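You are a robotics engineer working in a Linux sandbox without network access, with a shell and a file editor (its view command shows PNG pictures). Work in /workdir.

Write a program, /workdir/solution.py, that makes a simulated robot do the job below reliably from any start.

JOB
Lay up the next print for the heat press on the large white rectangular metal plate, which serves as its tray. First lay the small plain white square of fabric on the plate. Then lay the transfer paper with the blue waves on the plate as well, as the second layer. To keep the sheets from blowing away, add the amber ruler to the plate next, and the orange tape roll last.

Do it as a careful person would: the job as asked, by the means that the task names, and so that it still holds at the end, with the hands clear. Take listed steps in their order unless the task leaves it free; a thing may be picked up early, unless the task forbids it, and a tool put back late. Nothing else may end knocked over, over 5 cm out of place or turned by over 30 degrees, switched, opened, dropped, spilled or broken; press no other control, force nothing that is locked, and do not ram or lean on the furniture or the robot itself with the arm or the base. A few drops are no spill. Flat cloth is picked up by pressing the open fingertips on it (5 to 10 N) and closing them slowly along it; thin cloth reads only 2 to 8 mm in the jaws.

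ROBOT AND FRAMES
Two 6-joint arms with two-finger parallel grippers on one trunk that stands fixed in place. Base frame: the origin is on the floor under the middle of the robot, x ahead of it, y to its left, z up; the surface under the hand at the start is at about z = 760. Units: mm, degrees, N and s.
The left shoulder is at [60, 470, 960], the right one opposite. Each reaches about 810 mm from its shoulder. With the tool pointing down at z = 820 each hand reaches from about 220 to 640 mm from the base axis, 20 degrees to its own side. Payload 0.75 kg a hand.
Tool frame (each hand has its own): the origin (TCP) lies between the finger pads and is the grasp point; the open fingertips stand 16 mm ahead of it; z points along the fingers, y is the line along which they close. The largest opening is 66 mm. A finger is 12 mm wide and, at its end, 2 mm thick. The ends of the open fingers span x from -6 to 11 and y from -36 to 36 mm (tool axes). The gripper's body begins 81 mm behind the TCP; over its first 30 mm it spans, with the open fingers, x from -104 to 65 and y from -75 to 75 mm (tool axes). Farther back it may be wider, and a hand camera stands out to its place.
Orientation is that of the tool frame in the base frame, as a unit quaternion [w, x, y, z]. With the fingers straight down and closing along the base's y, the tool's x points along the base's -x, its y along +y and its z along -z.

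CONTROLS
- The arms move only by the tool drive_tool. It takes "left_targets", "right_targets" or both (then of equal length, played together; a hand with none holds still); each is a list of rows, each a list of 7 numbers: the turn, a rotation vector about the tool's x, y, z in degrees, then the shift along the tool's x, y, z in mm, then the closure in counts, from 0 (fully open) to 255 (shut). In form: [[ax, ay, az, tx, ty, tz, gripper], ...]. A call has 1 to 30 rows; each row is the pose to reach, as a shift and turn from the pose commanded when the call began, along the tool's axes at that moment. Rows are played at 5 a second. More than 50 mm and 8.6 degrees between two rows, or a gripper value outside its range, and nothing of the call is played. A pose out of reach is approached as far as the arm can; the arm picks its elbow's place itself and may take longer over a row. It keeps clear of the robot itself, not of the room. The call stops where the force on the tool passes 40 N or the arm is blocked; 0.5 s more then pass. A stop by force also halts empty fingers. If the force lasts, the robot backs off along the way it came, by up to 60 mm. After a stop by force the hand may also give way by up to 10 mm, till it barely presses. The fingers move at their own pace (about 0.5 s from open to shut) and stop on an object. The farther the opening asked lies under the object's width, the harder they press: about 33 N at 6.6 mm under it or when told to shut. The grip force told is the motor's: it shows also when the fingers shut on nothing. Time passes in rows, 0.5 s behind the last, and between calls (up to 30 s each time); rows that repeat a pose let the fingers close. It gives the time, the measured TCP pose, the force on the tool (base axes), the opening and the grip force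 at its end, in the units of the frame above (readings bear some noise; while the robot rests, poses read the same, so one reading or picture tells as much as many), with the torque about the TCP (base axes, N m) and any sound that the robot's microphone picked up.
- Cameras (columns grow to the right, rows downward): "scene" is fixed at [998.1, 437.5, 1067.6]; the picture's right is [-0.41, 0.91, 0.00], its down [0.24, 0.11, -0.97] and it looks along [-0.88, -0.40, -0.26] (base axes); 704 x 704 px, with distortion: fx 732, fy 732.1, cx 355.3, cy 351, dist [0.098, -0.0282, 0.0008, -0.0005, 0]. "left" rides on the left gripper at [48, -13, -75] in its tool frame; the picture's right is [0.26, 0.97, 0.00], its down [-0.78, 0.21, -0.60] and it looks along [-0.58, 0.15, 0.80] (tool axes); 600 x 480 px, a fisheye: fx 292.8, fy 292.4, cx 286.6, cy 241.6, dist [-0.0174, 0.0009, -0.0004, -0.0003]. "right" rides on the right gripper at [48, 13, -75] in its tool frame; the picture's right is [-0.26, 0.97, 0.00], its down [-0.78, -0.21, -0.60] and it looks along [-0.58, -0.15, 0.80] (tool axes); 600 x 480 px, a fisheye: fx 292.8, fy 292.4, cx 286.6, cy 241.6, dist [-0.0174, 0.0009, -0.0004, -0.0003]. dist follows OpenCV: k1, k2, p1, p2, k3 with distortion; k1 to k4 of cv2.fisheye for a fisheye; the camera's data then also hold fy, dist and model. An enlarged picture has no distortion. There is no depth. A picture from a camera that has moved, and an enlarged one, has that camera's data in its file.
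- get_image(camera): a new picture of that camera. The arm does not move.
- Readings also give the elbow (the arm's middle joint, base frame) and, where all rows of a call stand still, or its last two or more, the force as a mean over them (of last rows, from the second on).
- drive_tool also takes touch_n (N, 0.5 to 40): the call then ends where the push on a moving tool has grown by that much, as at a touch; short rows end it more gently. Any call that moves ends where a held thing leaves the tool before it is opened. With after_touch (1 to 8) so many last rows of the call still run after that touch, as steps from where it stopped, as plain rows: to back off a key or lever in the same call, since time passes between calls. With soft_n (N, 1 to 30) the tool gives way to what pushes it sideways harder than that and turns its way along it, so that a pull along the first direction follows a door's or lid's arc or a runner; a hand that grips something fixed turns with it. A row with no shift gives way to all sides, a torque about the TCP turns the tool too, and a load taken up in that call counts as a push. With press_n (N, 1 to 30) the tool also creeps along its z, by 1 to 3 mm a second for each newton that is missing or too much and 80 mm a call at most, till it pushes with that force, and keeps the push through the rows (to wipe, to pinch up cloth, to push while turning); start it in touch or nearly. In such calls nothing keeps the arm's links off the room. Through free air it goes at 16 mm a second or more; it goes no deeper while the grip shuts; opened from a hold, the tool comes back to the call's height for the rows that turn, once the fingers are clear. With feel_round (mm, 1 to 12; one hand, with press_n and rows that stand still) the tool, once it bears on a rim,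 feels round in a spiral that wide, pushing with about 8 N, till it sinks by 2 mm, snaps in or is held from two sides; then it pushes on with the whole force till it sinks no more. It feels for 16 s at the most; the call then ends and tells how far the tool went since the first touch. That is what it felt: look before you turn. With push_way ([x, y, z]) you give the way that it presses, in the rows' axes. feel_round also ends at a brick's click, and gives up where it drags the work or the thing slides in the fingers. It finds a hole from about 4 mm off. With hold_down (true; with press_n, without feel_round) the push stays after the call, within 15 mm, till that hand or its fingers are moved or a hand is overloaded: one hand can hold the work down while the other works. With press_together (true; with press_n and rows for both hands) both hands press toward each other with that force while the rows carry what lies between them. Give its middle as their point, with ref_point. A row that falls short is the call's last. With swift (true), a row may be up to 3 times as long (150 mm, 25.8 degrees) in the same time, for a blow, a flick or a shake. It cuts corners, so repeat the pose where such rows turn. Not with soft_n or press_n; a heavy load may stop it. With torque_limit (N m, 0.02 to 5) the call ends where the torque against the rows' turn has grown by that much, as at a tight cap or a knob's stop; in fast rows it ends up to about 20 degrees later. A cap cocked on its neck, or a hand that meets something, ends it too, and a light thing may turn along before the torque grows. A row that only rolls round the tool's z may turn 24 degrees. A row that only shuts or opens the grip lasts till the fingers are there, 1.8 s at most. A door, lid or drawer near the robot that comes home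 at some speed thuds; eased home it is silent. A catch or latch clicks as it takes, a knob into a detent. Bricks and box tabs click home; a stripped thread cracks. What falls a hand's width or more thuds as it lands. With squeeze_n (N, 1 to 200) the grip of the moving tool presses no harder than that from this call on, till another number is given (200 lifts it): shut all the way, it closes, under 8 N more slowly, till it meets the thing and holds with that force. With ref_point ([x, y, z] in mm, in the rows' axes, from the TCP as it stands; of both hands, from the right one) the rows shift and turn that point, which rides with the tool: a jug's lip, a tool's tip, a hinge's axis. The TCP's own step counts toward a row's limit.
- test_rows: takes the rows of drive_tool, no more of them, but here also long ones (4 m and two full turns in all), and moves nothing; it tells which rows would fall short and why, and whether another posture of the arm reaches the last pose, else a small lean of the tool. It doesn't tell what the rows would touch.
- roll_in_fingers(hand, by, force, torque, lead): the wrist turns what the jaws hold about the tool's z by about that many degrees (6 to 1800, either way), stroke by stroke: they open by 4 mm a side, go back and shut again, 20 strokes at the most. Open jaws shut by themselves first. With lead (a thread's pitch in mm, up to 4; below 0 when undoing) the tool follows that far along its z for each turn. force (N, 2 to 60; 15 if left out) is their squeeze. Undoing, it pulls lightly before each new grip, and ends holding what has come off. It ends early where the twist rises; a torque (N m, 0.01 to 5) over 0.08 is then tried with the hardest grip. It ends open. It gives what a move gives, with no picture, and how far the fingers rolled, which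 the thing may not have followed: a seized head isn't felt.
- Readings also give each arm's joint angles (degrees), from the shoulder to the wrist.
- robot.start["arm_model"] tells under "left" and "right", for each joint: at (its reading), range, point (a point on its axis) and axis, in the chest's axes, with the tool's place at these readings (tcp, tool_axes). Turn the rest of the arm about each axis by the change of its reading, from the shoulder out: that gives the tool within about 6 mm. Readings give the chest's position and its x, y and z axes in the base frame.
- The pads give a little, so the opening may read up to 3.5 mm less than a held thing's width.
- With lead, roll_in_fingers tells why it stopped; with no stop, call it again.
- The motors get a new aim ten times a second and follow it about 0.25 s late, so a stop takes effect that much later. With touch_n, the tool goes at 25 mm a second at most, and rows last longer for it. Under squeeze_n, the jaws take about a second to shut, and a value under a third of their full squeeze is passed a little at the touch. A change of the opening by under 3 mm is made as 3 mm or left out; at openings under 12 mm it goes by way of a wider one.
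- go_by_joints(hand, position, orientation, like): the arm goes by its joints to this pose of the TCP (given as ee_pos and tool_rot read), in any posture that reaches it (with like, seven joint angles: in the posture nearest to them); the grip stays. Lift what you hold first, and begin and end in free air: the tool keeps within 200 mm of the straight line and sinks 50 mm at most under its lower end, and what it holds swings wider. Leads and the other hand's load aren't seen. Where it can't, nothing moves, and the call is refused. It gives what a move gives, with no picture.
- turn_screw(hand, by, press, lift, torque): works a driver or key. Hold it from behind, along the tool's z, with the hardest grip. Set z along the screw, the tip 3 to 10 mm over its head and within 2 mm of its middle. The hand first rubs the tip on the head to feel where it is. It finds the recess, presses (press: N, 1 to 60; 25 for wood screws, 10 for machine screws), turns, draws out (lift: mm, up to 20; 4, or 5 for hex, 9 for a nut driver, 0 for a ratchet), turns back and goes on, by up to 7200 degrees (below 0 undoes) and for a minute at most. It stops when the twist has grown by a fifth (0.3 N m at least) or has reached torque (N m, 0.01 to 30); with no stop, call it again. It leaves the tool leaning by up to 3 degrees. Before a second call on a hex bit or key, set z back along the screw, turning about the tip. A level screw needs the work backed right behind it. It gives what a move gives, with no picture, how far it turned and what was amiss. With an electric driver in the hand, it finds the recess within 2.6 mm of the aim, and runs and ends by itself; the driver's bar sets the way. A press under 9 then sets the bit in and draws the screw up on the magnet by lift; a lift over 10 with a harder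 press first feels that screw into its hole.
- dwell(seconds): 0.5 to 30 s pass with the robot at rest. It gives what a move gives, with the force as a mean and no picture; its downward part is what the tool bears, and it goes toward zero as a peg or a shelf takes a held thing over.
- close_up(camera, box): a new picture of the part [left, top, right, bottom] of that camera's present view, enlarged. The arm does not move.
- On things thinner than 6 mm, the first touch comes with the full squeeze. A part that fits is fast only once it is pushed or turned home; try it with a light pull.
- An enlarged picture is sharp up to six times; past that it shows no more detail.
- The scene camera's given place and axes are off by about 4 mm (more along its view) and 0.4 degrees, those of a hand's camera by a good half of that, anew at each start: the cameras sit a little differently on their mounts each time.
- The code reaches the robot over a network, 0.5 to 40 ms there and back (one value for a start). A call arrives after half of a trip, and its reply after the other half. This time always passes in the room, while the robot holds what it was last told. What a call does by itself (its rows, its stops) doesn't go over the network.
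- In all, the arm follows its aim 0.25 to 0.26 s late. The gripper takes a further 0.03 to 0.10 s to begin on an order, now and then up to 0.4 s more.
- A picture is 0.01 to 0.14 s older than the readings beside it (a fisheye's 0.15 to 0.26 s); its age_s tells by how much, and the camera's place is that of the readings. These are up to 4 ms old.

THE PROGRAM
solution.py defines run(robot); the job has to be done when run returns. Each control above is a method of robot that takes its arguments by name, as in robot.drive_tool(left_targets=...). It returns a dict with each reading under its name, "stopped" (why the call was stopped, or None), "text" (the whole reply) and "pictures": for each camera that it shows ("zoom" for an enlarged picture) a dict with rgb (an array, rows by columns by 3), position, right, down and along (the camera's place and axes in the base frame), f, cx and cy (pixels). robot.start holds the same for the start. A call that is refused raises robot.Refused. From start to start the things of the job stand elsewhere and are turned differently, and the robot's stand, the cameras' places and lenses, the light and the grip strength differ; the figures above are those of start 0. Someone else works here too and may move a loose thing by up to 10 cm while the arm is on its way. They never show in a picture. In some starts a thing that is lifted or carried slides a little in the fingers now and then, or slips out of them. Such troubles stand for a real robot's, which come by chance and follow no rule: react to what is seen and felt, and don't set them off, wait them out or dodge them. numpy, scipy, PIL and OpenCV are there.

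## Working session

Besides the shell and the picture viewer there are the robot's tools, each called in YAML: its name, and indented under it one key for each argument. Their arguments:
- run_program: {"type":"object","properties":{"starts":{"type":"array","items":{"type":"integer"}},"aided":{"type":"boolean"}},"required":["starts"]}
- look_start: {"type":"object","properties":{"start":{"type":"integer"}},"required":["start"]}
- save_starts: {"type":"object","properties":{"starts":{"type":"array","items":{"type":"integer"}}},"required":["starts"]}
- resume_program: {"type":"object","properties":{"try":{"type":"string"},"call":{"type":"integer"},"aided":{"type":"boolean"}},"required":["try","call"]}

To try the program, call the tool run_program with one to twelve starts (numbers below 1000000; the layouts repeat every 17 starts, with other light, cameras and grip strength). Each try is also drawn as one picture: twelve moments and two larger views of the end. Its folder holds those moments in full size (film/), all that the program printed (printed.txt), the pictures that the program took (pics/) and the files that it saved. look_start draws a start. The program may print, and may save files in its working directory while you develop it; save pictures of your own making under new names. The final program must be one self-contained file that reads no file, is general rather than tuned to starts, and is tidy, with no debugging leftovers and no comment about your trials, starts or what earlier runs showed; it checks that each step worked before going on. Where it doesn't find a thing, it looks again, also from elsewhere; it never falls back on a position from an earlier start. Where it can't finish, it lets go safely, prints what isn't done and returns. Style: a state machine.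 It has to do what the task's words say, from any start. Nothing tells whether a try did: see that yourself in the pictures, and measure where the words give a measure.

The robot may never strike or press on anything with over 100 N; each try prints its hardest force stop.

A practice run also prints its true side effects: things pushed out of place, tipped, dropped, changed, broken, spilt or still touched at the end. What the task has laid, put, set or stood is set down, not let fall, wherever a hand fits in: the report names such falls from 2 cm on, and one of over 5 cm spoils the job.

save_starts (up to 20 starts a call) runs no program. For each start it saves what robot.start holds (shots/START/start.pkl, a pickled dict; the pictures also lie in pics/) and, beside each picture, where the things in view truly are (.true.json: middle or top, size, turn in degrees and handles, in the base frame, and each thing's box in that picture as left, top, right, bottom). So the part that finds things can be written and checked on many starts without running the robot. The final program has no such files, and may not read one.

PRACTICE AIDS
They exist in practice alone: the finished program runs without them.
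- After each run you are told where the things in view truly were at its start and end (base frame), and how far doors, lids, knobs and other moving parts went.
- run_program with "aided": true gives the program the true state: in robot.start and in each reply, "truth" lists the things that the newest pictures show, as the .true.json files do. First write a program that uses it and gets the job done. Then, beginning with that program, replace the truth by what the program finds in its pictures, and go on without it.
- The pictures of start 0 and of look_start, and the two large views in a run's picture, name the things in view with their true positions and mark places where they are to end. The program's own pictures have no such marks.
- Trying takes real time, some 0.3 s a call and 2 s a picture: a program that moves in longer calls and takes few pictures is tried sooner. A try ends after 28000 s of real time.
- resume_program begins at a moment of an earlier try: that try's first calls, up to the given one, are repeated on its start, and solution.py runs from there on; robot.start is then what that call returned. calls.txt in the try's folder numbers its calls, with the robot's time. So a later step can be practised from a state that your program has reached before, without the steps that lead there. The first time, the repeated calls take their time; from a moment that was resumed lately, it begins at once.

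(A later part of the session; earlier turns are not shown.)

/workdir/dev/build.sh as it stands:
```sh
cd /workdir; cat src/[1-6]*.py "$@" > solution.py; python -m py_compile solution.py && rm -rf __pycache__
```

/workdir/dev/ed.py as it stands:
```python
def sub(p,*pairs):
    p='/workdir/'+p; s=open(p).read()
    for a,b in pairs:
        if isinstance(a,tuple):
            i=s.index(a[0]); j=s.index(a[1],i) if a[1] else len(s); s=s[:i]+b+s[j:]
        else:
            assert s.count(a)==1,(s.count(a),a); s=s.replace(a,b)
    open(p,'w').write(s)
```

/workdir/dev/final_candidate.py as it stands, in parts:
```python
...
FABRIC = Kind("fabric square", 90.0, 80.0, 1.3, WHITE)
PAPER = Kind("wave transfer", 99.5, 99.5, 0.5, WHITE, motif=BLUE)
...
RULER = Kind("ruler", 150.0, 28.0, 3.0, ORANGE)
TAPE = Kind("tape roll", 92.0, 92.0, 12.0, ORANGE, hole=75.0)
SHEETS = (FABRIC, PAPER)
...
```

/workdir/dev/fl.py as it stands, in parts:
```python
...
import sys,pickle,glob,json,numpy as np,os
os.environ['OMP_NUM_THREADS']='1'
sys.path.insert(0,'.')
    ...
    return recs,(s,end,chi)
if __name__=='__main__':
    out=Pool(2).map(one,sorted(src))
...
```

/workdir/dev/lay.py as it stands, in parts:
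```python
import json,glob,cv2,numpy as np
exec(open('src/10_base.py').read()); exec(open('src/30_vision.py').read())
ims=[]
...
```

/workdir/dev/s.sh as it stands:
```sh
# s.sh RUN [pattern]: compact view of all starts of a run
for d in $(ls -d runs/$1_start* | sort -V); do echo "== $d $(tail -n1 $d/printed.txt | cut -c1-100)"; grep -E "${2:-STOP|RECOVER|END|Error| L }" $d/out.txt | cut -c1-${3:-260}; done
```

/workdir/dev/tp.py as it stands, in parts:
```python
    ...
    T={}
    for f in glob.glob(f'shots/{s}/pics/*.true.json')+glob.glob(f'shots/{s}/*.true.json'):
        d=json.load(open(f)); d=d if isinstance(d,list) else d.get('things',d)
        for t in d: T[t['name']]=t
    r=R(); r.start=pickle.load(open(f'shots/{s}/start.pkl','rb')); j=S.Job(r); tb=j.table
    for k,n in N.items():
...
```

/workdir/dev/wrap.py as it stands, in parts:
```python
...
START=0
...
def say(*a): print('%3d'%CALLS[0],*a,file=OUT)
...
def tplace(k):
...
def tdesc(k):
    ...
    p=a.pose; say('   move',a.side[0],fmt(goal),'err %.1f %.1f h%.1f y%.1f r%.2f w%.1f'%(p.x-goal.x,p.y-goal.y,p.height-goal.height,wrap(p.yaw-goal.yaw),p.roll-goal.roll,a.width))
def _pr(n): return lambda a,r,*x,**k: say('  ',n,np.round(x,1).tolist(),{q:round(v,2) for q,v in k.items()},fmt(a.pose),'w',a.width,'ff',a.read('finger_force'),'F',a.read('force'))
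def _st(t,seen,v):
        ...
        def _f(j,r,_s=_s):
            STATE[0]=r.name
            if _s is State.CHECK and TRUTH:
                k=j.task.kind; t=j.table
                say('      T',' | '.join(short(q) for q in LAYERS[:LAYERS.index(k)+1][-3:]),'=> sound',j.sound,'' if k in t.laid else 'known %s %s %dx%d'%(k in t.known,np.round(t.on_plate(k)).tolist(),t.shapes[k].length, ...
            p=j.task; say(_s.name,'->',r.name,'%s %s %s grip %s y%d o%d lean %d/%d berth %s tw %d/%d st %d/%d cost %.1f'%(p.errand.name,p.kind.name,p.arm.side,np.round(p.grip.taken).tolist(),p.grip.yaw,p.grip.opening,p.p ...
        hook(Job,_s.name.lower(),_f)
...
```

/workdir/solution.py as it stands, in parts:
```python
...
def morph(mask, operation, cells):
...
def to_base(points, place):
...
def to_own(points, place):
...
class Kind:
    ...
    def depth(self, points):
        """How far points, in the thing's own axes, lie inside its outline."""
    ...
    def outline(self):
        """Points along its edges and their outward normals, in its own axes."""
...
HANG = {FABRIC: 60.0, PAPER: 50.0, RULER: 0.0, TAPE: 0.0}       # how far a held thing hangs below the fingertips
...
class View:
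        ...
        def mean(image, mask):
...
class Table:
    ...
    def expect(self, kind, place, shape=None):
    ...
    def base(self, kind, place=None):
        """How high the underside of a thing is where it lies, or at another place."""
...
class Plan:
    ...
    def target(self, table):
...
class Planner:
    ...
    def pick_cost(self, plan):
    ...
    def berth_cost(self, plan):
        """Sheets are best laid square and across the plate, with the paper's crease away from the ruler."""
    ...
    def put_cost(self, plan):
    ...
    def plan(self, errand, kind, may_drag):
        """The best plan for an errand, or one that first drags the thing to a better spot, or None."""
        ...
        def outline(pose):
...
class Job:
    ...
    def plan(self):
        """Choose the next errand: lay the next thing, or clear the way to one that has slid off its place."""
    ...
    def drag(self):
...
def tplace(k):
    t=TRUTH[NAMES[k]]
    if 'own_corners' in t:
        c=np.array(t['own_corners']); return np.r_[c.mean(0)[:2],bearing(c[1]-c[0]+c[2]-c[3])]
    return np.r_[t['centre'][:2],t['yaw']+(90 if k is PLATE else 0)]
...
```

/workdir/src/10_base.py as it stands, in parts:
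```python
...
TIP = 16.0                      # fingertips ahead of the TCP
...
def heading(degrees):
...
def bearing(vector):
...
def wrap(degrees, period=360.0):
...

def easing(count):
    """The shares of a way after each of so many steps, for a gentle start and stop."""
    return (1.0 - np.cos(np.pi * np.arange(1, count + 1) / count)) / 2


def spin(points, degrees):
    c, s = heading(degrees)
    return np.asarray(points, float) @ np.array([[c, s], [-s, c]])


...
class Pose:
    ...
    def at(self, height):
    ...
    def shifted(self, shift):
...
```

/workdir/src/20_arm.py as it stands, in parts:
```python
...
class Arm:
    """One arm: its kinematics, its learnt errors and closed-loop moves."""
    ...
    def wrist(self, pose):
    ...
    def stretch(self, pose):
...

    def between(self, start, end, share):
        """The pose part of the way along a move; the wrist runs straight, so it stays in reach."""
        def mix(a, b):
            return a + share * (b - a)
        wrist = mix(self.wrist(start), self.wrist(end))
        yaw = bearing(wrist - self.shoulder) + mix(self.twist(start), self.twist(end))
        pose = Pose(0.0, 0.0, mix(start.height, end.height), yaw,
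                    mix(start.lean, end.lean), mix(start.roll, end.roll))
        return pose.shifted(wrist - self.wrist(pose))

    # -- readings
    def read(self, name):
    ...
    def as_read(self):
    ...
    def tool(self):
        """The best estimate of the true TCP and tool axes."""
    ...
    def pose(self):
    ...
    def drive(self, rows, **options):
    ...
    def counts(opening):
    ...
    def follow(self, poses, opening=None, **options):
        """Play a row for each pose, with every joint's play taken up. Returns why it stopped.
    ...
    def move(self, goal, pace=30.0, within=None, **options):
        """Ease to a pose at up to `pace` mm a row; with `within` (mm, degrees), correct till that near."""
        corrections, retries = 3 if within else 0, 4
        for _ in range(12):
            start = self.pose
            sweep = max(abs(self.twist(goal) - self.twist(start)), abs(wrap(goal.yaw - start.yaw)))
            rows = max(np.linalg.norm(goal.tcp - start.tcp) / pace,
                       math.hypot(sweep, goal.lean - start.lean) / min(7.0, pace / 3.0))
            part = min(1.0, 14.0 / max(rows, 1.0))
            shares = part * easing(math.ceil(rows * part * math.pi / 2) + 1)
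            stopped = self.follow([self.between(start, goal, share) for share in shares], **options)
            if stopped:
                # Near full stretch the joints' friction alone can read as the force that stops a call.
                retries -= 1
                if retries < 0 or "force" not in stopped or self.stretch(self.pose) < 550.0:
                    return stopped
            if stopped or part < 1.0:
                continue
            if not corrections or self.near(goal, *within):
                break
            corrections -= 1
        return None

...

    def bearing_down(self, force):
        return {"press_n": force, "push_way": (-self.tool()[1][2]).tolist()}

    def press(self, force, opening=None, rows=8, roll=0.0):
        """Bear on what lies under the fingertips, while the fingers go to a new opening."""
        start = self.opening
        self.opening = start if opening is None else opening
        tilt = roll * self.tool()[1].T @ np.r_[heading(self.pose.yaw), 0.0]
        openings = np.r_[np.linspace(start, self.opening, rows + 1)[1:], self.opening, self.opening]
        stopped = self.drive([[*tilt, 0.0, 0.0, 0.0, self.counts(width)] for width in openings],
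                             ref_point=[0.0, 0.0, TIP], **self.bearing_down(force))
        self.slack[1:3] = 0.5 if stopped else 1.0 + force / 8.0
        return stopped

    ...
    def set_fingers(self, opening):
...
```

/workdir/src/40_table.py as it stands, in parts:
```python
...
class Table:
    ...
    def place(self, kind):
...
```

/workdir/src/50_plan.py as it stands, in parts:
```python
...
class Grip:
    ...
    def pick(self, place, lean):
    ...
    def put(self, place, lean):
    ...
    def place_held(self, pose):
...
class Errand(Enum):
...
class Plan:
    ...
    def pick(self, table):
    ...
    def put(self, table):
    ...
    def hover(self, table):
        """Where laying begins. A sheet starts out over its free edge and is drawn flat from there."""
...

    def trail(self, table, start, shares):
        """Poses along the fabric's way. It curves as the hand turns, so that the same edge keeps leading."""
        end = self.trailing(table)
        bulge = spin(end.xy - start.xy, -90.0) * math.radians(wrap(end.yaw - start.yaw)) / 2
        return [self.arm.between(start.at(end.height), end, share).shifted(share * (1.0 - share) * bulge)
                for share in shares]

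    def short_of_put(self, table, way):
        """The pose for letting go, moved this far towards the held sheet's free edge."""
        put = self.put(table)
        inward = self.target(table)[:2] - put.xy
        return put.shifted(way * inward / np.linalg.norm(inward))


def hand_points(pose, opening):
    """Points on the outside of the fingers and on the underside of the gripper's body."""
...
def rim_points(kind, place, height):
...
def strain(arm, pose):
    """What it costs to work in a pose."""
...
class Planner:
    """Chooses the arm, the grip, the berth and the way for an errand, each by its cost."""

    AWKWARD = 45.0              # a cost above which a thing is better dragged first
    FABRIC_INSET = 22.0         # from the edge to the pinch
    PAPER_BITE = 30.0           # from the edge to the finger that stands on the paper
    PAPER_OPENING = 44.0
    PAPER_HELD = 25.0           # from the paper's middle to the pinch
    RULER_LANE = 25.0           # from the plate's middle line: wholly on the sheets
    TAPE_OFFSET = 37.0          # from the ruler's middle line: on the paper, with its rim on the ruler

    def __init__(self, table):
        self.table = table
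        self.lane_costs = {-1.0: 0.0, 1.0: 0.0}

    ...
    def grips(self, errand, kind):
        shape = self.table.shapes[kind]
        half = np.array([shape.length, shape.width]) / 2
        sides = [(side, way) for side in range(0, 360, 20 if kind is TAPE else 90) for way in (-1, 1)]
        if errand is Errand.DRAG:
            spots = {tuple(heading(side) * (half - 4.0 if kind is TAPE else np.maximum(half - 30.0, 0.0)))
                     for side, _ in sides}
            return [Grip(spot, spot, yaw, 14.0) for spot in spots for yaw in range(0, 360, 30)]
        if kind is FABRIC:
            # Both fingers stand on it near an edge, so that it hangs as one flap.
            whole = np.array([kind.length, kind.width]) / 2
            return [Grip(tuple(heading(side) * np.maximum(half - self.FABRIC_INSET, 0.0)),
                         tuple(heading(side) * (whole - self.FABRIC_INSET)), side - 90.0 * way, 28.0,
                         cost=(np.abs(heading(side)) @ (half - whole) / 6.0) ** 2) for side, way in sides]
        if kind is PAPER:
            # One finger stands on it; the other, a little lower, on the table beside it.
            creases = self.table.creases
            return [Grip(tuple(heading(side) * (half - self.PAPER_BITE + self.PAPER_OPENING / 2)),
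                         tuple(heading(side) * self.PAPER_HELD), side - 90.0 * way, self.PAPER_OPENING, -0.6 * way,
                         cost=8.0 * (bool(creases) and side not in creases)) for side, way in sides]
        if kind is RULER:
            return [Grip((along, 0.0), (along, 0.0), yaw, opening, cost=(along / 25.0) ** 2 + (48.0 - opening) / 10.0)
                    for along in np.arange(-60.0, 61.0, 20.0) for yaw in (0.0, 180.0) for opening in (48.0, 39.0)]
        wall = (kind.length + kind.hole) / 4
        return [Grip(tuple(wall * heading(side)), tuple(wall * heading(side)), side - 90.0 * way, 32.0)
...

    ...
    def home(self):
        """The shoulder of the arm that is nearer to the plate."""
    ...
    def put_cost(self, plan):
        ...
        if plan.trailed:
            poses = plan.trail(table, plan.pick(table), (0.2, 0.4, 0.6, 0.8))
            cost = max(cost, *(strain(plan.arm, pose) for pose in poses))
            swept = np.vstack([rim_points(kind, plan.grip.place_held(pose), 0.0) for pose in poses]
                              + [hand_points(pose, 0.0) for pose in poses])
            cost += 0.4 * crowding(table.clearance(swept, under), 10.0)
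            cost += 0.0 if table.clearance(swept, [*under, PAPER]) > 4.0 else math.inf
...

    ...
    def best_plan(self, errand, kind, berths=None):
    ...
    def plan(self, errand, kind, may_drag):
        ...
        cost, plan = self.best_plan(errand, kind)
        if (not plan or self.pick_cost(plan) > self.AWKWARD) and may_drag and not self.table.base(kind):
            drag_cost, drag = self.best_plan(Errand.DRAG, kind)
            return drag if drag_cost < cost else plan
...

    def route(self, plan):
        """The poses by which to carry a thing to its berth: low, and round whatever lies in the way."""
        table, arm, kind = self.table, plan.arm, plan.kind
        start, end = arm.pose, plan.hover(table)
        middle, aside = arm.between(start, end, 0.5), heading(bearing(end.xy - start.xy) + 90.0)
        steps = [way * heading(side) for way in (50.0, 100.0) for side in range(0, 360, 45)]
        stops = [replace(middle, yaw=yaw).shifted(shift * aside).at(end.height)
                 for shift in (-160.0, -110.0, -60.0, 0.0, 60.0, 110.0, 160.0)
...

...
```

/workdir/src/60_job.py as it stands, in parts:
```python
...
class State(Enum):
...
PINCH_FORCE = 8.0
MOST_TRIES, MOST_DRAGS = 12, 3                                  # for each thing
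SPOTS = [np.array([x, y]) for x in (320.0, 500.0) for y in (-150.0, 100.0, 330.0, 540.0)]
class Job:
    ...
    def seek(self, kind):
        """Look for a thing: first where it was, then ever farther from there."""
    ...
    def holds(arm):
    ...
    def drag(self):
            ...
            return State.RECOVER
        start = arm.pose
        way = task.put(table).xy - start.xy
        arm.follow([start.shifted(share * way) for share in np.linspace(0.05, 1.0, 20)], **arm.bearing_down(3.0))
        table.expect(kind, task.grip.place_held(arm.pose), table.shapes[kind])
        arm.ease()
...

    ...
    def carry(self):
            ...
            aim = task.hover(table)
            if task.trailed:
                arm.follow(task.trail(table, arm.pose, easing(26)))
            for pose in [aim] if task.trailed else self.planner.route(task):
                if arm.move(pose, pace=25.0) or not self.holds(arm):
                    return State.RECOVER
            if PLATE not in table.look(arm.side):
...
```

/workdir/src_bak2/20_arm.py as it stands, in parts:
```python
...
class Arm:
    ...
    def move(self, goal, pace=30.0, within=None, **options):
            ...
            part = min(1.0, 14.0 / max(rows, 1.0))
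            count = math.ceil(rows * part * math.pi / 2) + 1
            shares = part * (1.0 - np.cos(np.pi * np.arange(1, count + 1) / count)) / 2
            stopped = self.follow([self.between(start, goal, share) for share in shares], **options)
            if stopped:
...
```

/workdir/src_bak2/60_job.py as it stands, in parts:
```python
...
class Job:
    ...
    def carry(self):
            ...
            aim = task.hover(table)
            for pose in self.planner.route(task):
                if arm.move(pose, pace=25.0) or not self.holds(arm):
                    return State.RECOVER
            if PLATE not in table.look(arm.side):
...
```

View /workdir/runs/040_start624/film.png

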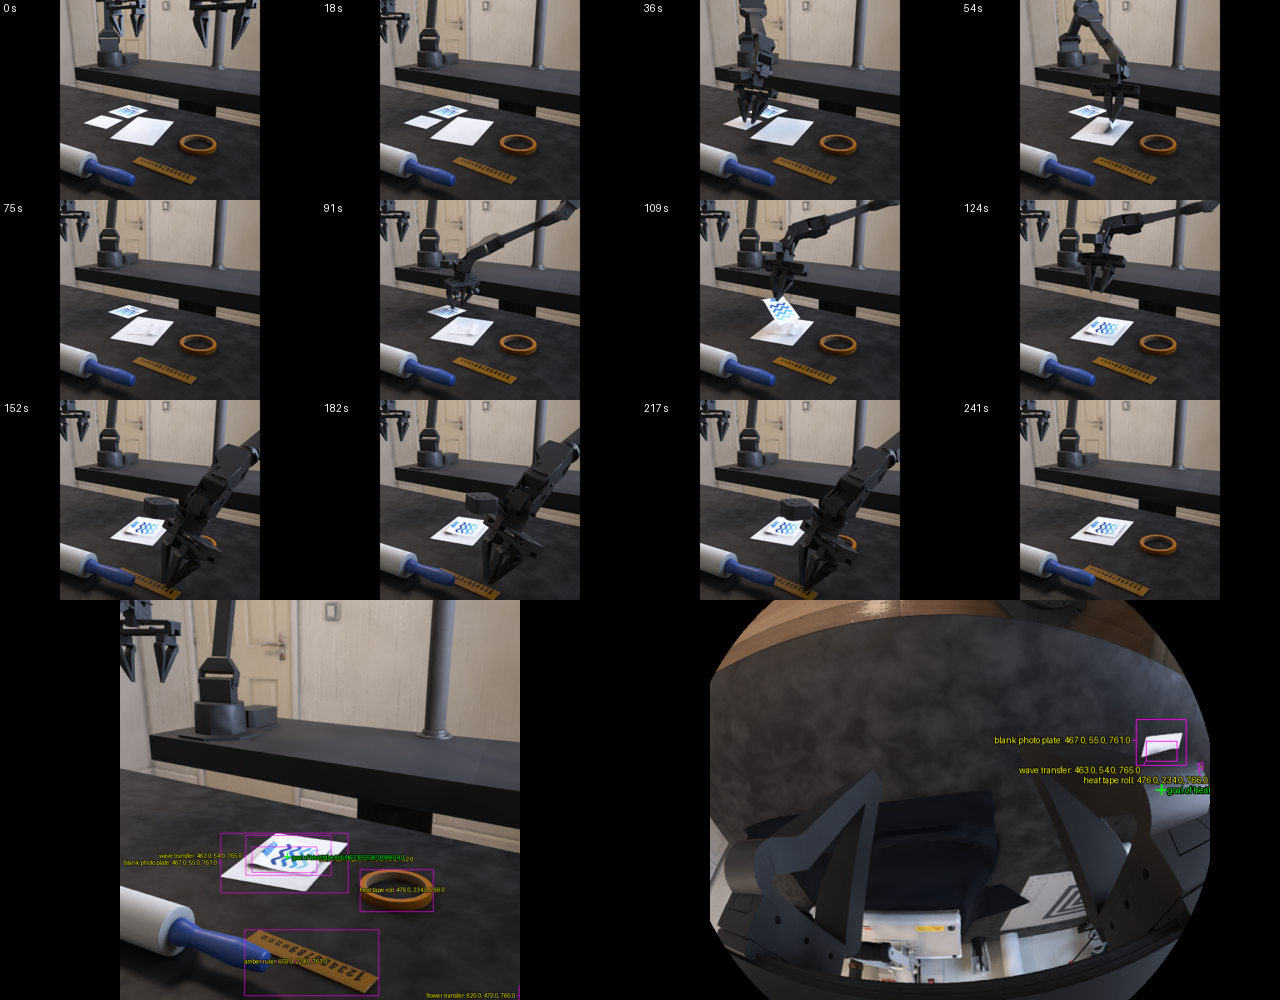

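```bash
cd /workdir; python - <<'E'
import sys; sys.path.insert(0,'dev')
from ed import sub
sub('src/20_arm.py',
(('''    def bearing_down(self, force):''','''        self.slack[1:3] = 0.5'''),
'''    def press(self, force, opening=None, rows=8, roll=0.0, slide=(0.0, 0.0)):
        """Bear on what lies under the fingertips, while they go to a new opening or slide over the table."""
        start, axes = self.opening, self.tool()[1]
        self.opening = start if opening is None else opening
        tilt = roll * axes.T @ np.r_[heading(self.pose.yaw), 0.0]
        shift = self.as_read()[1].T @ np.r_[slide, 0.0]
        shares = np.r_[np.linspace(0.0, 1.0, rows + 1)[1:], 1.0, 1.0]
        stopped = self.drive([[*tilt, *(share * shift), self.counts(start + share * (self.opening - start))]
                              for share in shares],
                             ref_point=[0.0, 0.0, TIP], press_n=force, push_way=(-axes[2]).tolist())
'''))
sub('src/60_job.py',
('''        start = arm.pose
        way = task.put(table).xy - start.xy
        arm.follow([start.shifted(share * way) for share in np.linspace(0.05, 1.0, 20)], **arm.bearing_down(3.0))
''','''        arm.press(3.0, rows=24, slide=task.put(table).xy - arm.pose.xy)
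'''))
E
grep -n "bearing_down\|\*\*options" src/*.py | cut -c1-140
cat > dev/dragb.py <<'E'

# ---- bench: drag things out and in again
D=dict(n=0); SEQ=[(RULER,1),(RULER,-1),(RULER,1),(RULER,-1),(TAPE,1),(TAPE,-1),(PAPER,1),(PAPER,-1),(FABRIC,1),(FABRIC,-1)]
_press=Arm.press
def _p(a,*x,**k):
    r=_press(a,*x,**k)
    if 'slide' in k: D['end']=(a.pose,a.read('force'))
    return r
Arm.press=_p
def _plan(j):
    t=j.table; p=j.task
    if p:
        got=tplace(p.kind)-D['p0']; say('RES',p.kind.name[:3],p.arm.side[0],'lean',p.pick_lean,'st %d'%D['st'],'yaw',p.grip.yaw,'want',np.round(D['want']).tolist(),'got',np.round(got[:2]).tolist(),'y%d'%wrap(got[2],90),'lean %.0f'%D['end'][0].lean if 'end' in D else '',np.round(D['end'][1]).tolist() if 'end' in D else '',tdesc(p.kind).split('y')[-1][3:22] if p.kind in SHEETS else ''); D.pop('end',0)
    while D['n']<len(SEQ):
        k,way=SEQ[D['n']]; D['n']+=1
        if not j.seek(k): continue
        pl=t.place(k); home=j.planner.home() if k not in SHEETS else j.arms['right'].shoulder[:2]; b=bearing(pl[:2]-home)
        berths=[(*(pl[:2]+w*heading(b+v)),pl[2]) for w in (55.,) for v in (-60,-30,0,30,60)] if way>0 else None
        j.task=j.planner.best_plan(Errand.DRAG,k,berths)[1]
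        if j.task:
            D['p0']=tplace(k); D['want']=np.array(j.task.berth[:2])-pl[:2]; D['st']=j.task.arm.stretch(j.task.pick(t)); return State.APPROACH
    return State.DONE
Job.plan=_plan
E
sed -i 's/{q:round(v,2) for q,v in k.items()}/{q:np.round(v,2).tolist() for q,v in k.items()}/' dev/wrap.py
sh dev/build.sh dev/wrap.py dev/dragb.py
```

```text
src/20_arm.py:136:    def drive(self, rows, **options):
src/20_arm.py:139:        self.reading = self.robot.drive_tool(**{f"{self.side}_targets": rows}, **options)
src/20_arm.py:148:    def follow(self, poses, opening=None, **options):
src/20_arm.py:173:        stopped = self.drive((rows + [rows[-1]] * 2)[:30], **options)
src/20_arm.py:180:    def move(self, goal, pace=30.0, within=None, **options):
src/20_arm.py:190:            stopped = self.follow([self.between(start, goal, share) for share in shares], **options)
```

run_program:
  starts: [624,614,617]
  aided: true

```text
start 624: the program ran to its end; ended at 308 s after 151 calls; force stops 0; side effects: none; picture: runs/041_start624/film.png
truly, at the start (base frame, mm): blank fabric patch middle [490.0, -90.0, 761.0], its own corners [[447.0, -48.0, 761.0], [453.0, -138.0, 761.0], [533.0, -132.0, 761.0], [527.0, -42.0, 761.0]], 100% lying open; blank photo plate middle [467.0, 55.0, 761.0], turned -77.0 degrees; wave transfer middle [370.0, -90.0, 760.0], its own corners [[325.0, -36.0, 760.0], [316.0, -136.0, 760.0], [415.0, -144.0, 760.0], [424.0, -45.0, 760.0]], 100% lying open; amber ruler middle [618.0, 220.0, 761.0], turned -90.0 degrees; heat tape roll middle [476.0, 234.0, 766.0], turned -7.0 degrees; flower transfer middle [620.0, 470.0, 760.0], its own corners [[565.0, 514.0, 760.0], [576.0, 415.0, 760.0], [675.0, 425.0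, 760.0], [665.0, 525.0, 760.0]], 100% lying open; lint roller middle [721.0, 110.0, 786.0], turned -86.0 degrees; sticky roll middle [724.0, 56.0, 786.0], turned to 0.0 degrees (shut 0.0, open 360.0)
truly, at the end (base frame, mm): blank fabric patch middle [427.0, -103.0, 761.0], its own corners [[383.0, -61.0, 761.0], [390.0, -151.0, 761.0], [470.0, -145.0, 761.0], [463.0, -55.0, 761.0]], 100% lying open; blank photo plate middle [467.0, 55.0, 761.0], turned -77.0 degrees; wave transfer middle [287.0, -84.0, 760.0], its own corners [[242.0, -30.0, 760.0], [232.0, -129.0, 760.0], [332.0, -139.0, 760.0], [341.0, -39.0, 760.0]], 100% lying open; amber ruler middle [586.0, 278.0, 761.0], turned -91.0 degrees; heat tape roll middle [397.0, 256.0, 766.0], turned -7.0 degrees; sticky roll middle [724.0, 56.0, 786.0], turned to 0.0 degrees (shut 0.0, open 360.0); lint roller middle [721.0, 110.0, 786.0], turned -86.0 degrees; flower transfer middle [620.0, 470.0, 760.0], its own corners [[565.0, 514.0, 760.0], [576.0, 415.0, 760.0], [675.0, 425.0, 760.0], [665.0, 525.0, 760.0]], 100% lying open
truly, parts that move: sticky roll turns from 0 (shut) to 360 (open) degrees: 0 at the start, 0 to 0 on the way, 0 at the end
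Not done: fabric square, wave transfer, ruler, tape roll

start 614: the program ran to its end; ended at 355 s after 170 calls; force stops 0; side effects: none; picture: runs/041_start614/film.png
truly, at the start (base frame, mm): blank fabric patch middle [490.0, -90.0, 761.0], its own corners [[447.0, -48.0, 761.0], [453.0, -138.0, 761.0], [533.0, -132.0, 761.0], [527.0, -42.0, 761.0]], 100% lying open; blank photo plate middle [512.0, 50.0, 761.0], turned -90.0 degrees; wave transfer middle [370.0, -90.0, 760.0], its own corners [[325.0, -36.0, 760.0], [316.0, -135.0, 760.0], [415.0, -144.0, 760.0], [424.0, -45.0, 760.0]], 100% lying open; amber ruler middle [582.0, 220.0, 761.0], turned -90.0 degrees; heat tape roll middle [489.0, 180.0, 766.0], turned 37.0 degrees; lint roller middle [685.0, 110.0, 786.0], turned -86.0 degrees; sticky roll middle [688.0, 56.0, 786.0], turned to 0.0 degrees (shut 0.0, open 360.0)
truly, at the end (base frame, mm): blank fabric patch middle [426.0, -99.0, 761.0], its own corners [[383.0, -56.0, 761.0], [389.0, -146.0, 761.0], [469.0, -141.0, 761.0], [463.0, -51.0, 761.0]], 100% lying open; blank photo plate middle [512.0, 50.0, 761.0], turned -90.0 degrees; wave transfer middle [294.0, 71.0, 760.0], its own corners [[249.0, 125.0, 760.0], [239.0, 26.0, 760.0], [339.0, 16.0, 760.0], [348.0, 116.0, 760.0]], 100% lying open; amber ruler middle [512.0, 326.0, 761.0], turned -90.0 degrees; heat tape roll middle [417.0, 172.0, 766.0], turned 37.0 degrees; sticky roll middle [688.0, 56.0, 786.0], turned to 0.0 degrees (shut 0.0, open 360.0); lint roller middle [685.0, 110.0, 786.0], turned -86.0 degrees; flower transfer middle [620.0, 470.0, 760.0], its own corners [[565.0, 514.0, 760.0], [576.0, 415.0, 760.0], [675.0, 426.0, 760.0],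 [664.0, 525.0, 760.0]], 100% lying open
truly, parts that move: sticky roll turns from 0 (shut) to 360 (open) degrees: 0 at the start, 0 to 0 on the way, 0 at the end
Not done: fabric square, wave transfer, ruler, tape roll

start 617: the program ran to its end; ended at 337 s after 157 calls; force stops 0; side effects: none; picture: runs/041_start617/film.png
truly, at the start (base frame, mm): blank fabric patch middle [490.0, -40.0, 761.0], its own corners [[447.0, 2.0, 761.0], [453.0, -88.0, 761.0], [533.0, -82.0, 761.0], [527.0, 8.0, 761.0]], 100% lying open; blank photo plate middle [389.0, 114.0, 761.0], turned 82.0 degrees; wave transfer middle [370.0, -40.0, 760.0], its own corners [[325.0, 14.0, 760.0], [316.0, -86.0, 760.0], [415.0, -94.0, 760.0], [424.0, 5.0, 760.0]], 100% lying open; amber ruler middle [440.0, 492.0, 761.0], turned -42.0 degrees; heat tape roll middle [395.0, 283.0, 766.0], turned -12.0 degrees; lint roller middle [573.0, 247.0, 786.0], turned -86.0 degrees; sticky roll middle [576.0, 193.0, 786.0], turned to 0.0 degrees (shut 0.0, open 360.0); flower transfer middle [620.0, 520.0, 760.0], its own corners [[565.0, 564.0, 760.0], [576.0, 465.0, 760.0], [675.0, 475.0, 760.0], [665.0, 575.0, 760.0]], 100% lying open
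truly, at the end (base frame, mm): blank fabric patch middle [462.0, -41.0, 761.0], its own corners [[418.0, 1.0, 761.0], [426.0, -89.0, 761.0], [505.0, -83.0, 761.0], [498.0, 7.0, 761.0]], 100% lying open; blank photo plate middle [389.0, 114.0, 761.0], turned 82.0 degrees; wave transfer middle [321.0, -43.0, 760.0], its own corners [[275.0, 11.0, 760.0], [267.0, -89.0, 760.0], [366.0, -98.0, 760.0], [375.0, 2.0, 760.0]], 100% lying open; amber ruler middle [336.0, 494.0, 761.0], turned -41.0 degrees; heat tape roll middle [328.0, 355.0, 766.0], turned -11.0 degrees; sticky roll middle [576.0, 193.0, 786.0], turned to 0.0 degrees (shut 0.0, open 360.0); lint roller middle [573.0, 247.0, 786.0], turned -86.0 degrees
truly, parts that move: sticky roll turns from 0 (shut) to 360 (open) degrees: 0 at the start, 0 to 0 on the way, 0 at the end
Not done: fabric square, wave transfer, ruler, tape roll
```

```bash
cd /workdir; sh dev/s.sh 041 "RES|STOP|RECOVER|Error" 150 | sed 's/Not done.*//'
```

```text
== runs/041_start614 
 22 RES rul l lean 15 st 509 yaw 60 want [45.0, 31.0] got [46.0, 25.0] y0 lean 16 [-21.0, 4.0, 7.0] 
 38 RES rul l lean 15 st 547 yaw 60 want [-47.0, 18.0] got [-44.0, 13.0] y0 lean 17 [18.0, -5.0, 10.0] 
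 54 RES rul l lean 10 st 521 yaw 90 want [43.0, 34.0] got [46.0, 31.0] y0 lean 12 [-23.0, 2.0, 8.0] 
 70 RES rul l lean 10 st 556 yaw 90 want [-124.0, 39.0] got [-118.0, 37.0] y0 lean 12 [17.0, -5.0, 9.0] 
 86 RES tap l lean 0 st 487 yaw 330 want [55.0, -4.0] got [50.0, -7.0] y0 lean 0 [-19.0, 9.0, 9.0] 
102 RES tap l lean 0 st 544 yaw 330 want [-130.0, 4.0] got [-122.0, -1.0] y0 lean 1 [15.0, -7.0, 8.0] 
119 RES wav r lean 0 st 482 yaw 60 want [-19.0, 52.0] got [-16.0, 48.0] y0 lean -0 [-10.0, -19.0, 8.0] open 1.00 top 0 cz 
136 RES wav r lean 5 st 485 yaw 60 want [-66.0, 112.0] got [-61.0, 112.0] y0 lean 6 [-8.0, -24.0, 8.0] open 1.00 top 0 cz 
153 RES fab r lean 20 st 510 yaw 120 want [54.0, 10.0] got [56.0, 14.0] y0 lean 21 [-21.0, -14.0, 8.0] pen 1.00 top 1 cz [
170 RES fab r lean 20 st 545 yaw 120 want [-127.0, -27.0] got [-120.0, -22.0] y0 lean 23 [14.0, 11.0, 10.0] pen 1.00 top 1 cz [
== runs/041_start617 
 21 RES rul l lean 0 st 409 yaw 30 want [30.0, -46.0] got [29.0, -43.0] y0 lean -1 [-16.0, 4.0, 10.0] 
 37 RES rul l lean 0 st 442 yaw 30 want [-130.0, 7.0] got [-120.0, 6.0] y1 lean 1 [15.0, -0.0, 10.0] 
 53 RES rul l lean 0 st 321 yaw 30 want [30.0, 46.0] got [26.0, 43.0] y0 lean 0 [-12.0, -2.0, 11.0] 
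 69 RES rul l lean 0 st 280 yaw 60 want [-50.0, -4.0] got [-39.0, -4.0] y0 lean 3 [15.0, 1.0, 12.0] 
 85 RES tap l lean 0 st 417 yaw 330 want [48.0, 28.0] got [46.0, 22.0] y0 lean 1 [-16.0, 6.0, 10.0] 
101 RES tap l lean 0 st 436 yaw 330 want [-119.0, 53.0] got [-113.0, 50.0] y1 lean 2 [13.0, -8.0, 9.0] 
121 RES wav r lean 0 st 542 yaw 60 want [-50.0, -1.0] got [-49.0, -3.0] y0 lean 2 [12.0, 13.0, 9.0] pen 1.00 top 0 cz [
139 RES fab r lean 30 st 513 yaw 150 want [53.0, 14.0] got [53.0, 18.0] y0 lean 32 [-20.0, -13.0, 8.0] open 1.00 top 1 cz 
157 RES fab r lean 25 st 561 yaw 120 want [-87.0, -23.0] got [-82.0, -19.0] y0 lean 27 [13.0, 12.0, 8.0] open 1.00 top 1 cz 
== runs/041_start624 
 22 RES rul l lean 20 st 528 yaw 60 want [6.0, -55.0] got [9.0, -56.0] y0 lean 21 [-21.0, 10.0, 8.0] 
 38 RES rul l lean 20 st 558 yaw 60 want [-48.0, 76.0] got [-44.0, 73.0] y0 lean 23 [18.0, -9.0, 9.0] 
 54 RES rul l lean 15 st 510 yaw 60 want [44.0, 32.0] got [45.0, 27.0] y-1 lean 16 [-23.0, 3.0, 8.0] 
 70 RES rul l lean 15 st 546 yaw 90 want [-47.0, 17.0] got [-42.0, 14.0] y0 lean 17 [19.0, -6.0, 9.0] 
 86 RES tap l lean 0 st 451 yaw 330 want [28.0, -47.0] got [27.0, -44.0] y0 lean -0 [-16.0, 10.0, 9.0] 
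102 RES tap l lean 0 st 505 yaw 330 want [-110.0, 69.0] got [-106.0, 66.0] y0 lean 1 [14.0, -8.0, 7.0] 
119 RES wav r lean 0 st 484 yaw 60 want [-90.0, 1.0] got [-83.0, 6.0] y0 lean 1 [10.0, 12.0, 10.0]  open 1.00 top 0 cz
135 RES fab r lean 20 st 512 yaw 120 want [54.0, 10.0] got [58.0, 14.0] y0 lean 21 [-19.0, -14.0, 8.0] open 1.00 top 1 cz 
151 RES fab r lean 20 st 549 yaw 120 want [-127.0, -27.0] got [-121.0, -26.0] y0 lean 22 [12.0, 10.0, 10.0] open 1.00 top 1 cz 
```

```bash
cd /workdir; python - <<'E'
import sys; sys.path.insert(0,'dev')
from ed import sub
sub('src/20_arm.py',
('def follow(self, poses, opening=None, **options):','def follow(self, poses, opening=None):'),
('(rows + [rows[-1]] * 2)[:30], **options)','(rows + [rows[-1]] * 2)[:30])'),
('def move(self, goal, pace=30.0, within=None, **options):','def move(self, goal, pace=30.0, within=None):'),
('for share in shares], **options)','for share in shares])'))
E
sh dev/build.sh; nproc
cat > dev/mc.py <<'E'
# offline: is there a plan when one thing has been moved by up to 100 mm?   mc.py KIND n
import sys,pickle,glob,json,time,os,numpy as np,cv2
os.environ['OMP_NUM_THREADS']='1'
sys.path.insert(0,'.')
import solution as S
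from multiprocessing import Pool
N={S.PLATE:'blank photo plate',S.FABRIC:'blank fabric patch',S.PAPER:'wave transfer',S.RULER:'amber ruler',S.TAPE:'heat tape roll',S.OTHER_PAPER:'flower transfer'}
class R: pass
def one(a):
    s,seed,name=a; moved=getattr(S,name); rng=np.random.default_rng(seed*17+s); T={}
    for f in glob.glob(f'shots/{s}/pics/*.true.json'):
        d=json.load(open(f)); d=d if isinstance(d,list) else d.get('things',d)
        for t in d: T[t['name']]=t
    r=R(); r.start=pickle.load(open(f'shots/{s}/start.pkl','rb')); j=S.Job(r); tb=j.table; P=j.planner
    for k,n in N.items():
        if n not in T: continue
        t=T[n]
        if 'own_corners' in t: c=np.array(t['own_corners']); p=np.r_[c.mean(0)[:2],S.bearing(c[1]-c[0]+c[2]-c[3])]
        else: p=np.r_[t['centre'][:2],t['yaw']+(90 if k is S.PLATE else 0)]
        tb.expect(k,p)
    d=[d for d in sorted(glob.glob('runs/0[2-4]*_start*')) if int(d.split('start')[1])%17==s and os.path.exists(d+'/clutter.png')][-1]
    tb.clutter=(cv2.imread(d+'/clutter.png',0).astype(float)-100)/40
    solid=S.morph(tb.clutter>0,cv2.MORPH_OPEN,5).astype(np.uint8)
    for _ in range(6): solid=cv2.dilate(solid,np.ones((3,3)))*(tb.clutter>=0)
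    o,i=(cv2.distanceTransform(m,cv2.DIST_L2,3) for m in (1-solid,solid)); tb.clutter_distance=S.CELL*np.minimum(o-i,400.)
    L=T['lint roller']['centre'] if 'lint roller' in T else None
    def move():
        p0=tb.place(moved)
        for _ in range(200):
            p=p0+np.r_[rng.uniform(50,100)*S.heading(rng.uniform(0,360)),0]; pts=S.to_base(moved.outline()[0],p)
            gap=min(-k.depth(S.to_own(pts,tb.place(k))).max() for k in tb.known if k is not moved and k not in tb.laid)
            if L: gap=min(gap,np.maximum(abs(pts[:,0]-L[0])-np.where(pts[:,1]<L[1]+5,28,14),abs(pts[:,1]-L[1])-112).min())
            if gap>5 and pts[:,0].min()>205: tb.expect(moved,p); return (p-p0)[:2]
    o=''; bad=False; sh=None
    if moved is S.PLATE: sh=move()
    for k in S.LAYERS:
        if k is moved: sh=move()
        if moved is S.PLATE or k is moved:
            for n in range(S.MOST_DRAGS+1):
                p=P.plan(S.Errand.LAY,k,n<S.MOST_DRAGS)
                if not p or p.errand is not S.Errand.DRAG: break
                o+=' drag(%.0f)'%(P.pick_cost(p)+P.put_cost(p)); tb.expect(k,p.target(tb))
            if not p: return '%2d %s by %s%s NONE %s'%(s,name,np.round(sh),o,k.name)
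            c=(P.pick_cost(p),P.berth_cost(p),P.put_cost(p)); o+=' %s %.0f/%.0f/%.0f'%(k.name[:3],*c)+(' HANG%d/%d'%(p.pick_lean,p.put_lean) if k is S.FABRIC and not p.trailed else '')
            bad|=sum(c)>60 or 'HANG' in o; tb.expect(k,p.target(tb))
            if k is moved: break
        else:
            pl=tb.place(S.PLATE); tb.expect(k,np.r_[S.to_base((0,25. if k is S.RULER else 0),pl),pl[2]])
        tb.laid.append(k)
    return '%2d %s by %s%s%s'%(s,name,np.round(sh) if sh is not None else '-',o,' COSTLY' if bad else '')
if __name__=='__main__':
    out=Pool(os.cpu_count()).map(one,[(s,q,sys.argv[1]) for s in range(17) for q in range(int(sys.argv[2]))])
    print(sys.argv[1],len(out),'with drag',sum('drag' in o for o in out),'none',sum('NONE' in o for o in out),'costly',sum('COSTLY' in o for o in out))
    print('\n'.join([o for o in out if 'NONE' in o or 'COSTLY' in o][:25]))
E
export OMP_NUM_THREADS=1 OPENBLAS_NUM_THREADS=1; time python dev/mc.py RULER 16; time python dev/mc.py TAPE 8
```

```text
2
RULER 272 with drag 8 none 0 costly 0

TAPE 136 with drag 0 none 0 costly 0

real	0m28.876s
user	0m54.291s
sys	0m0.607s

real	0m20.094s
user	0m37.719s
sys	0m0.425s
```

```bash
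cd /workdir; export OMP_NUM_THREADS=1 OPENBLAS_NUM_THREADS=1; time python dev/mc.py FABRIC 4; python dev/mc.py PAPER 3
```

```text
FABRIC 68 with drag 0 none 0 costly 1
 6 FABRIC by [90. 36.] fab 15/116/0 HANG35/30 COSTLY
PAPER 51 with drag 0 none 0 costly 0

real	1m8.332s
user	2m11.692s
sys	0m0.215s
```

```bash
cd /workdir; export OMP_NUM_THREADS=1 OPENBLAS_NUM_THREADS=1; time python dev/mc.py PLATE 3
```

```text
PLATE 51 with drag 0 none 0 costly 0

real	1m51.064s
user	3m32.148s
sys	0m0.215s
```

```bash
cd /workdir; python - <<'E'
import sys; sys.path.insert(0,'dev')
from ed import sub
sub('src/10_base.py',(('def easing(count):','def spin(points'),''))
sub('src/20_arm.py',
('''    def between(self, start, end, share):
        """The pose part of the way along a move; the wrist runs straight, so it stays in reach."""
''','''    def between(self, start, end, share, curved=False):
        """The pose part of the way along a move; the wrist runs straight, so it stays in reach.

        A curved way bends as the hand turns, so that the same side of the hand keeps leading.
        """
'''),
('''        return pose.shifted(wrist - self.wrist(pose))
''','''        bulge = spin(end.xy - start.xy, -90.0) * math.radians(wrap(end.yaw - start.yaw)) / 2 if curved else 0.0
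        return pose.shifted((wrist - self.wrist(pose))[:2] + share * (1.0 - share) * bulge)
'''),
('def move(self, goal, pace=30.0, within=None):','def move(self, goal, pace=30.0, within=None, curved=False):'),
('''            shares = part * easing(math.ceil(rows * part * math.pi / 2) + 1)
''','''            count = math.ceil(rows * part * math.pi / 2) + 1
            shares = part * (1.0 - np.cos(np.pi * np.arange(1, count + 1) / count)) / 2
'''),
('[self.between(start, goal, share) for','[self.between(start, goal, share, curved) for'))
sub('src/50_plan.py',
(('    def trail(self, table, start, shares):','    def short_of_put'),''),
('''            poses = plan.trail(table, plan.pick(table), (0.2, 0.4, 0.6, 0.8))
            cost = max(cost, *(strain(plan.arm, pose) for pose in poses))
            swept = np.vstack([rim_points(kind, plan.grip.place_held(pose), 0.0) for pose in poses]
                              + [hand_points(pose, 0.0) for pose in poses])
''','''            end = plan.hover(table)
            start = plan.pick(table).at(end.height)
            steps = [plan.arm.between(start, end, share, curved=True) for share in (0.2, 0.4, 0.6, 0.8)]
            cost = max(cost, *(strain(plan.arm, step) for step in steps))
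            swept = np.vstack([rim_points(kind, plan.grip.place_held(step), 0.0) for step in steps]
                              + [hand_points(step, 0.0) for step in steps])
'''),
('''        start, end = arm.pose, plan.hover(table)
''','''        start, end = arm.pose, plan.hover(table)
        if plan.trailed:
            return [end]
'''),
('''    FABRIC_INSET = 22.0         # from the edge to the pinch
''','''    FABRIC_INSET = 22.0         # from the edge to the pinch
    FABRIC_SPREAD = 5.0         # how far it moves on as the pinch opens
'''),
('''            # Both fingers stand on it near an edge, so that it hangs as one flap.
            whole = np.array([kind.length, kind.width]) / 2
''','''            # Both fingers stand on it near an edge, so that it follows them as one flap.
            whole = np.array([kind.length, kind.width]) / 2
            held = whole - self.FABRIC_INSET - self.FABRIC_SPREAD
'''),
('tuple(heading(side) * (whole - self.FABRIC_INSET)), side','tuple(heading(side) * held), side'),
('''        if (not plan or self.pick_cost(plan) > self.AWKWARD) and may_drag and not self.table.base(kind):
''','''        awkward = not plan or self.pick_cost(plan) + (kind is FABRIC) * self.berth_cost(plan) > self.AWKWARD
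        if awkward and may_drag and not self.table.base(kind):
'''))
sub('src/60_job.py',
('''            if task.trailed:
                arm.follow(task.trail(table, arm.pose, easing(26)))
            for pose in [aim] if task.trailed else self.planner.route(task):
                if arm.move(pose, pace=25.0) or not self.holds(arm):
''','''            for pose in self.planner.route(task):
                if arm.move(pose, pace=18.0 if task.trailed else 25.0, curved=task.trailed) or not self.holds(arm):
'''),
('MOST_TRIES, MOST_DRAGS = 12, 3 ','MOST_TRIES, MOST_DRAGS = 12, 4 '))
E
sh dev/build.sh; python dev/tf.py; awk 'length>120' solution.py
cat > dev/drop2.py <<'E'

_carry=Job.carry; DROPPED=[]
def _drop(j):
    arm=j.task.arm; k=j.task.kind
    if k is FABRIC and not DROPPED:
        DROPPED.append(1); s=[0.2,0.45,0.7,0.95][START%4]; arm.move(arm.between(arm.pose,j.task.hover(j.table),s,True),pace=18.0); arm.set_fingers(25.0); arm.set_fingers(0.0); say('DROPPED',s); STATE[0]='RECOVER'; return State.RECOVER
    return _carry(j)
Job.carry=_drop
E
sed -i "s/'%s %s %s grip %s y%d o%d lean/'%s %s %s grip %s y%d o%d lean/; s/%(p.errand.name,p.kind.name,p.arm.side,/%(p.errand.name,p.kind.name,p.arm.side+' T'*p.trailed,/" dev/wrap.py
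sh dev/build.sh dev/wrap.py dev/drop2.py dev/stopn.py dev/stop1.py
```

```text
 0 LAY r trail lean 20/30 st 462/542 skew -24 turn 76 drift 22/-53 cost 2.1 26.0 0.0 4.0s
 1 LAY r trail lean 30/40 st 549/560 skew 24 turn 44 drift 28/-15 cost 4.4 14.6 1.1 2.3s
 2 LAY r trail lean 30/45 st 509/565 skew 24 turn 20 drift -10/-30 cost 4.3 14.4 1.9 1.9s
 3 LAY l trail lean 35/30 st 582/435 skew 0 turn 75 drift 30/-44 cost 12.0 10.8 2.2 2.9s
 4 LAY r trail lean 0/5 st 517/550 skew 12 turn 40 drift 33/-7 cost 0.2 6.9 0.5 2.5s
 5 LAY r trail lean 30/35 st 549/545 skew -12 turn 66 drift 36/-29 cost 4.4 19.2 1.5 2.5s
 6 LAY r trail lean 30/35 st 549/526 skew 0 turn 68 drift 43/-24 cost 4.4 15.6 0.8 2.5s
 7 LAY l trail lean 25/20 st 570/383 skew 0 turn -19 drift 10/30 cost 6.3 2.9 8.9 3.6s
 8 LAY r trail lean 25/35 st 489/568 skew 12 turn 8 drift 0/-7 cost 3.1 7.0 2.5 2.8s
 9 LAY r trail lean 25/35 st 490/567 skew 24 turn 11 drift -2/-13 cost 3.1 11.1 2.2 2.7s
10 LAY r trail lean 20/30 st 533/567 skew 24 turn 20 drift 16/-3 cost 2.0 11.1 2.2 2.2s
11 LAY r trail lean 25/35 st 450/561 skew 12 turn 7 drift 1/-5 cost 3.1 7.0 1.3 2.4s
12 LAY r trail lean 25/40 st 520/578 skew 0 turn 9 drift 6/-2 cost 3.1 4.8 4.9 2.1s
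13 LAY l trail lean 25/15 st 570/411 skew 24 turn 6 drift 14/7 cost 6.3 9.5 1.7 3.8s
14 LAY r trail lean 25/35 st 450/568 skew 0 turn -3 drift -18/-14 cost 3.1 3.0 2.5 2.1s
15 LAY r trail lean 5/5 st 503/532 skew 0 turn 68 drift 39/-28 cost 0.3 7.5 0.0 3.1s
16 LAY r trail lean 10/15 st 525/494 skew 0 turn 85 drift 51/-33 cost 0.6 12.2 0.3 3.3s
```

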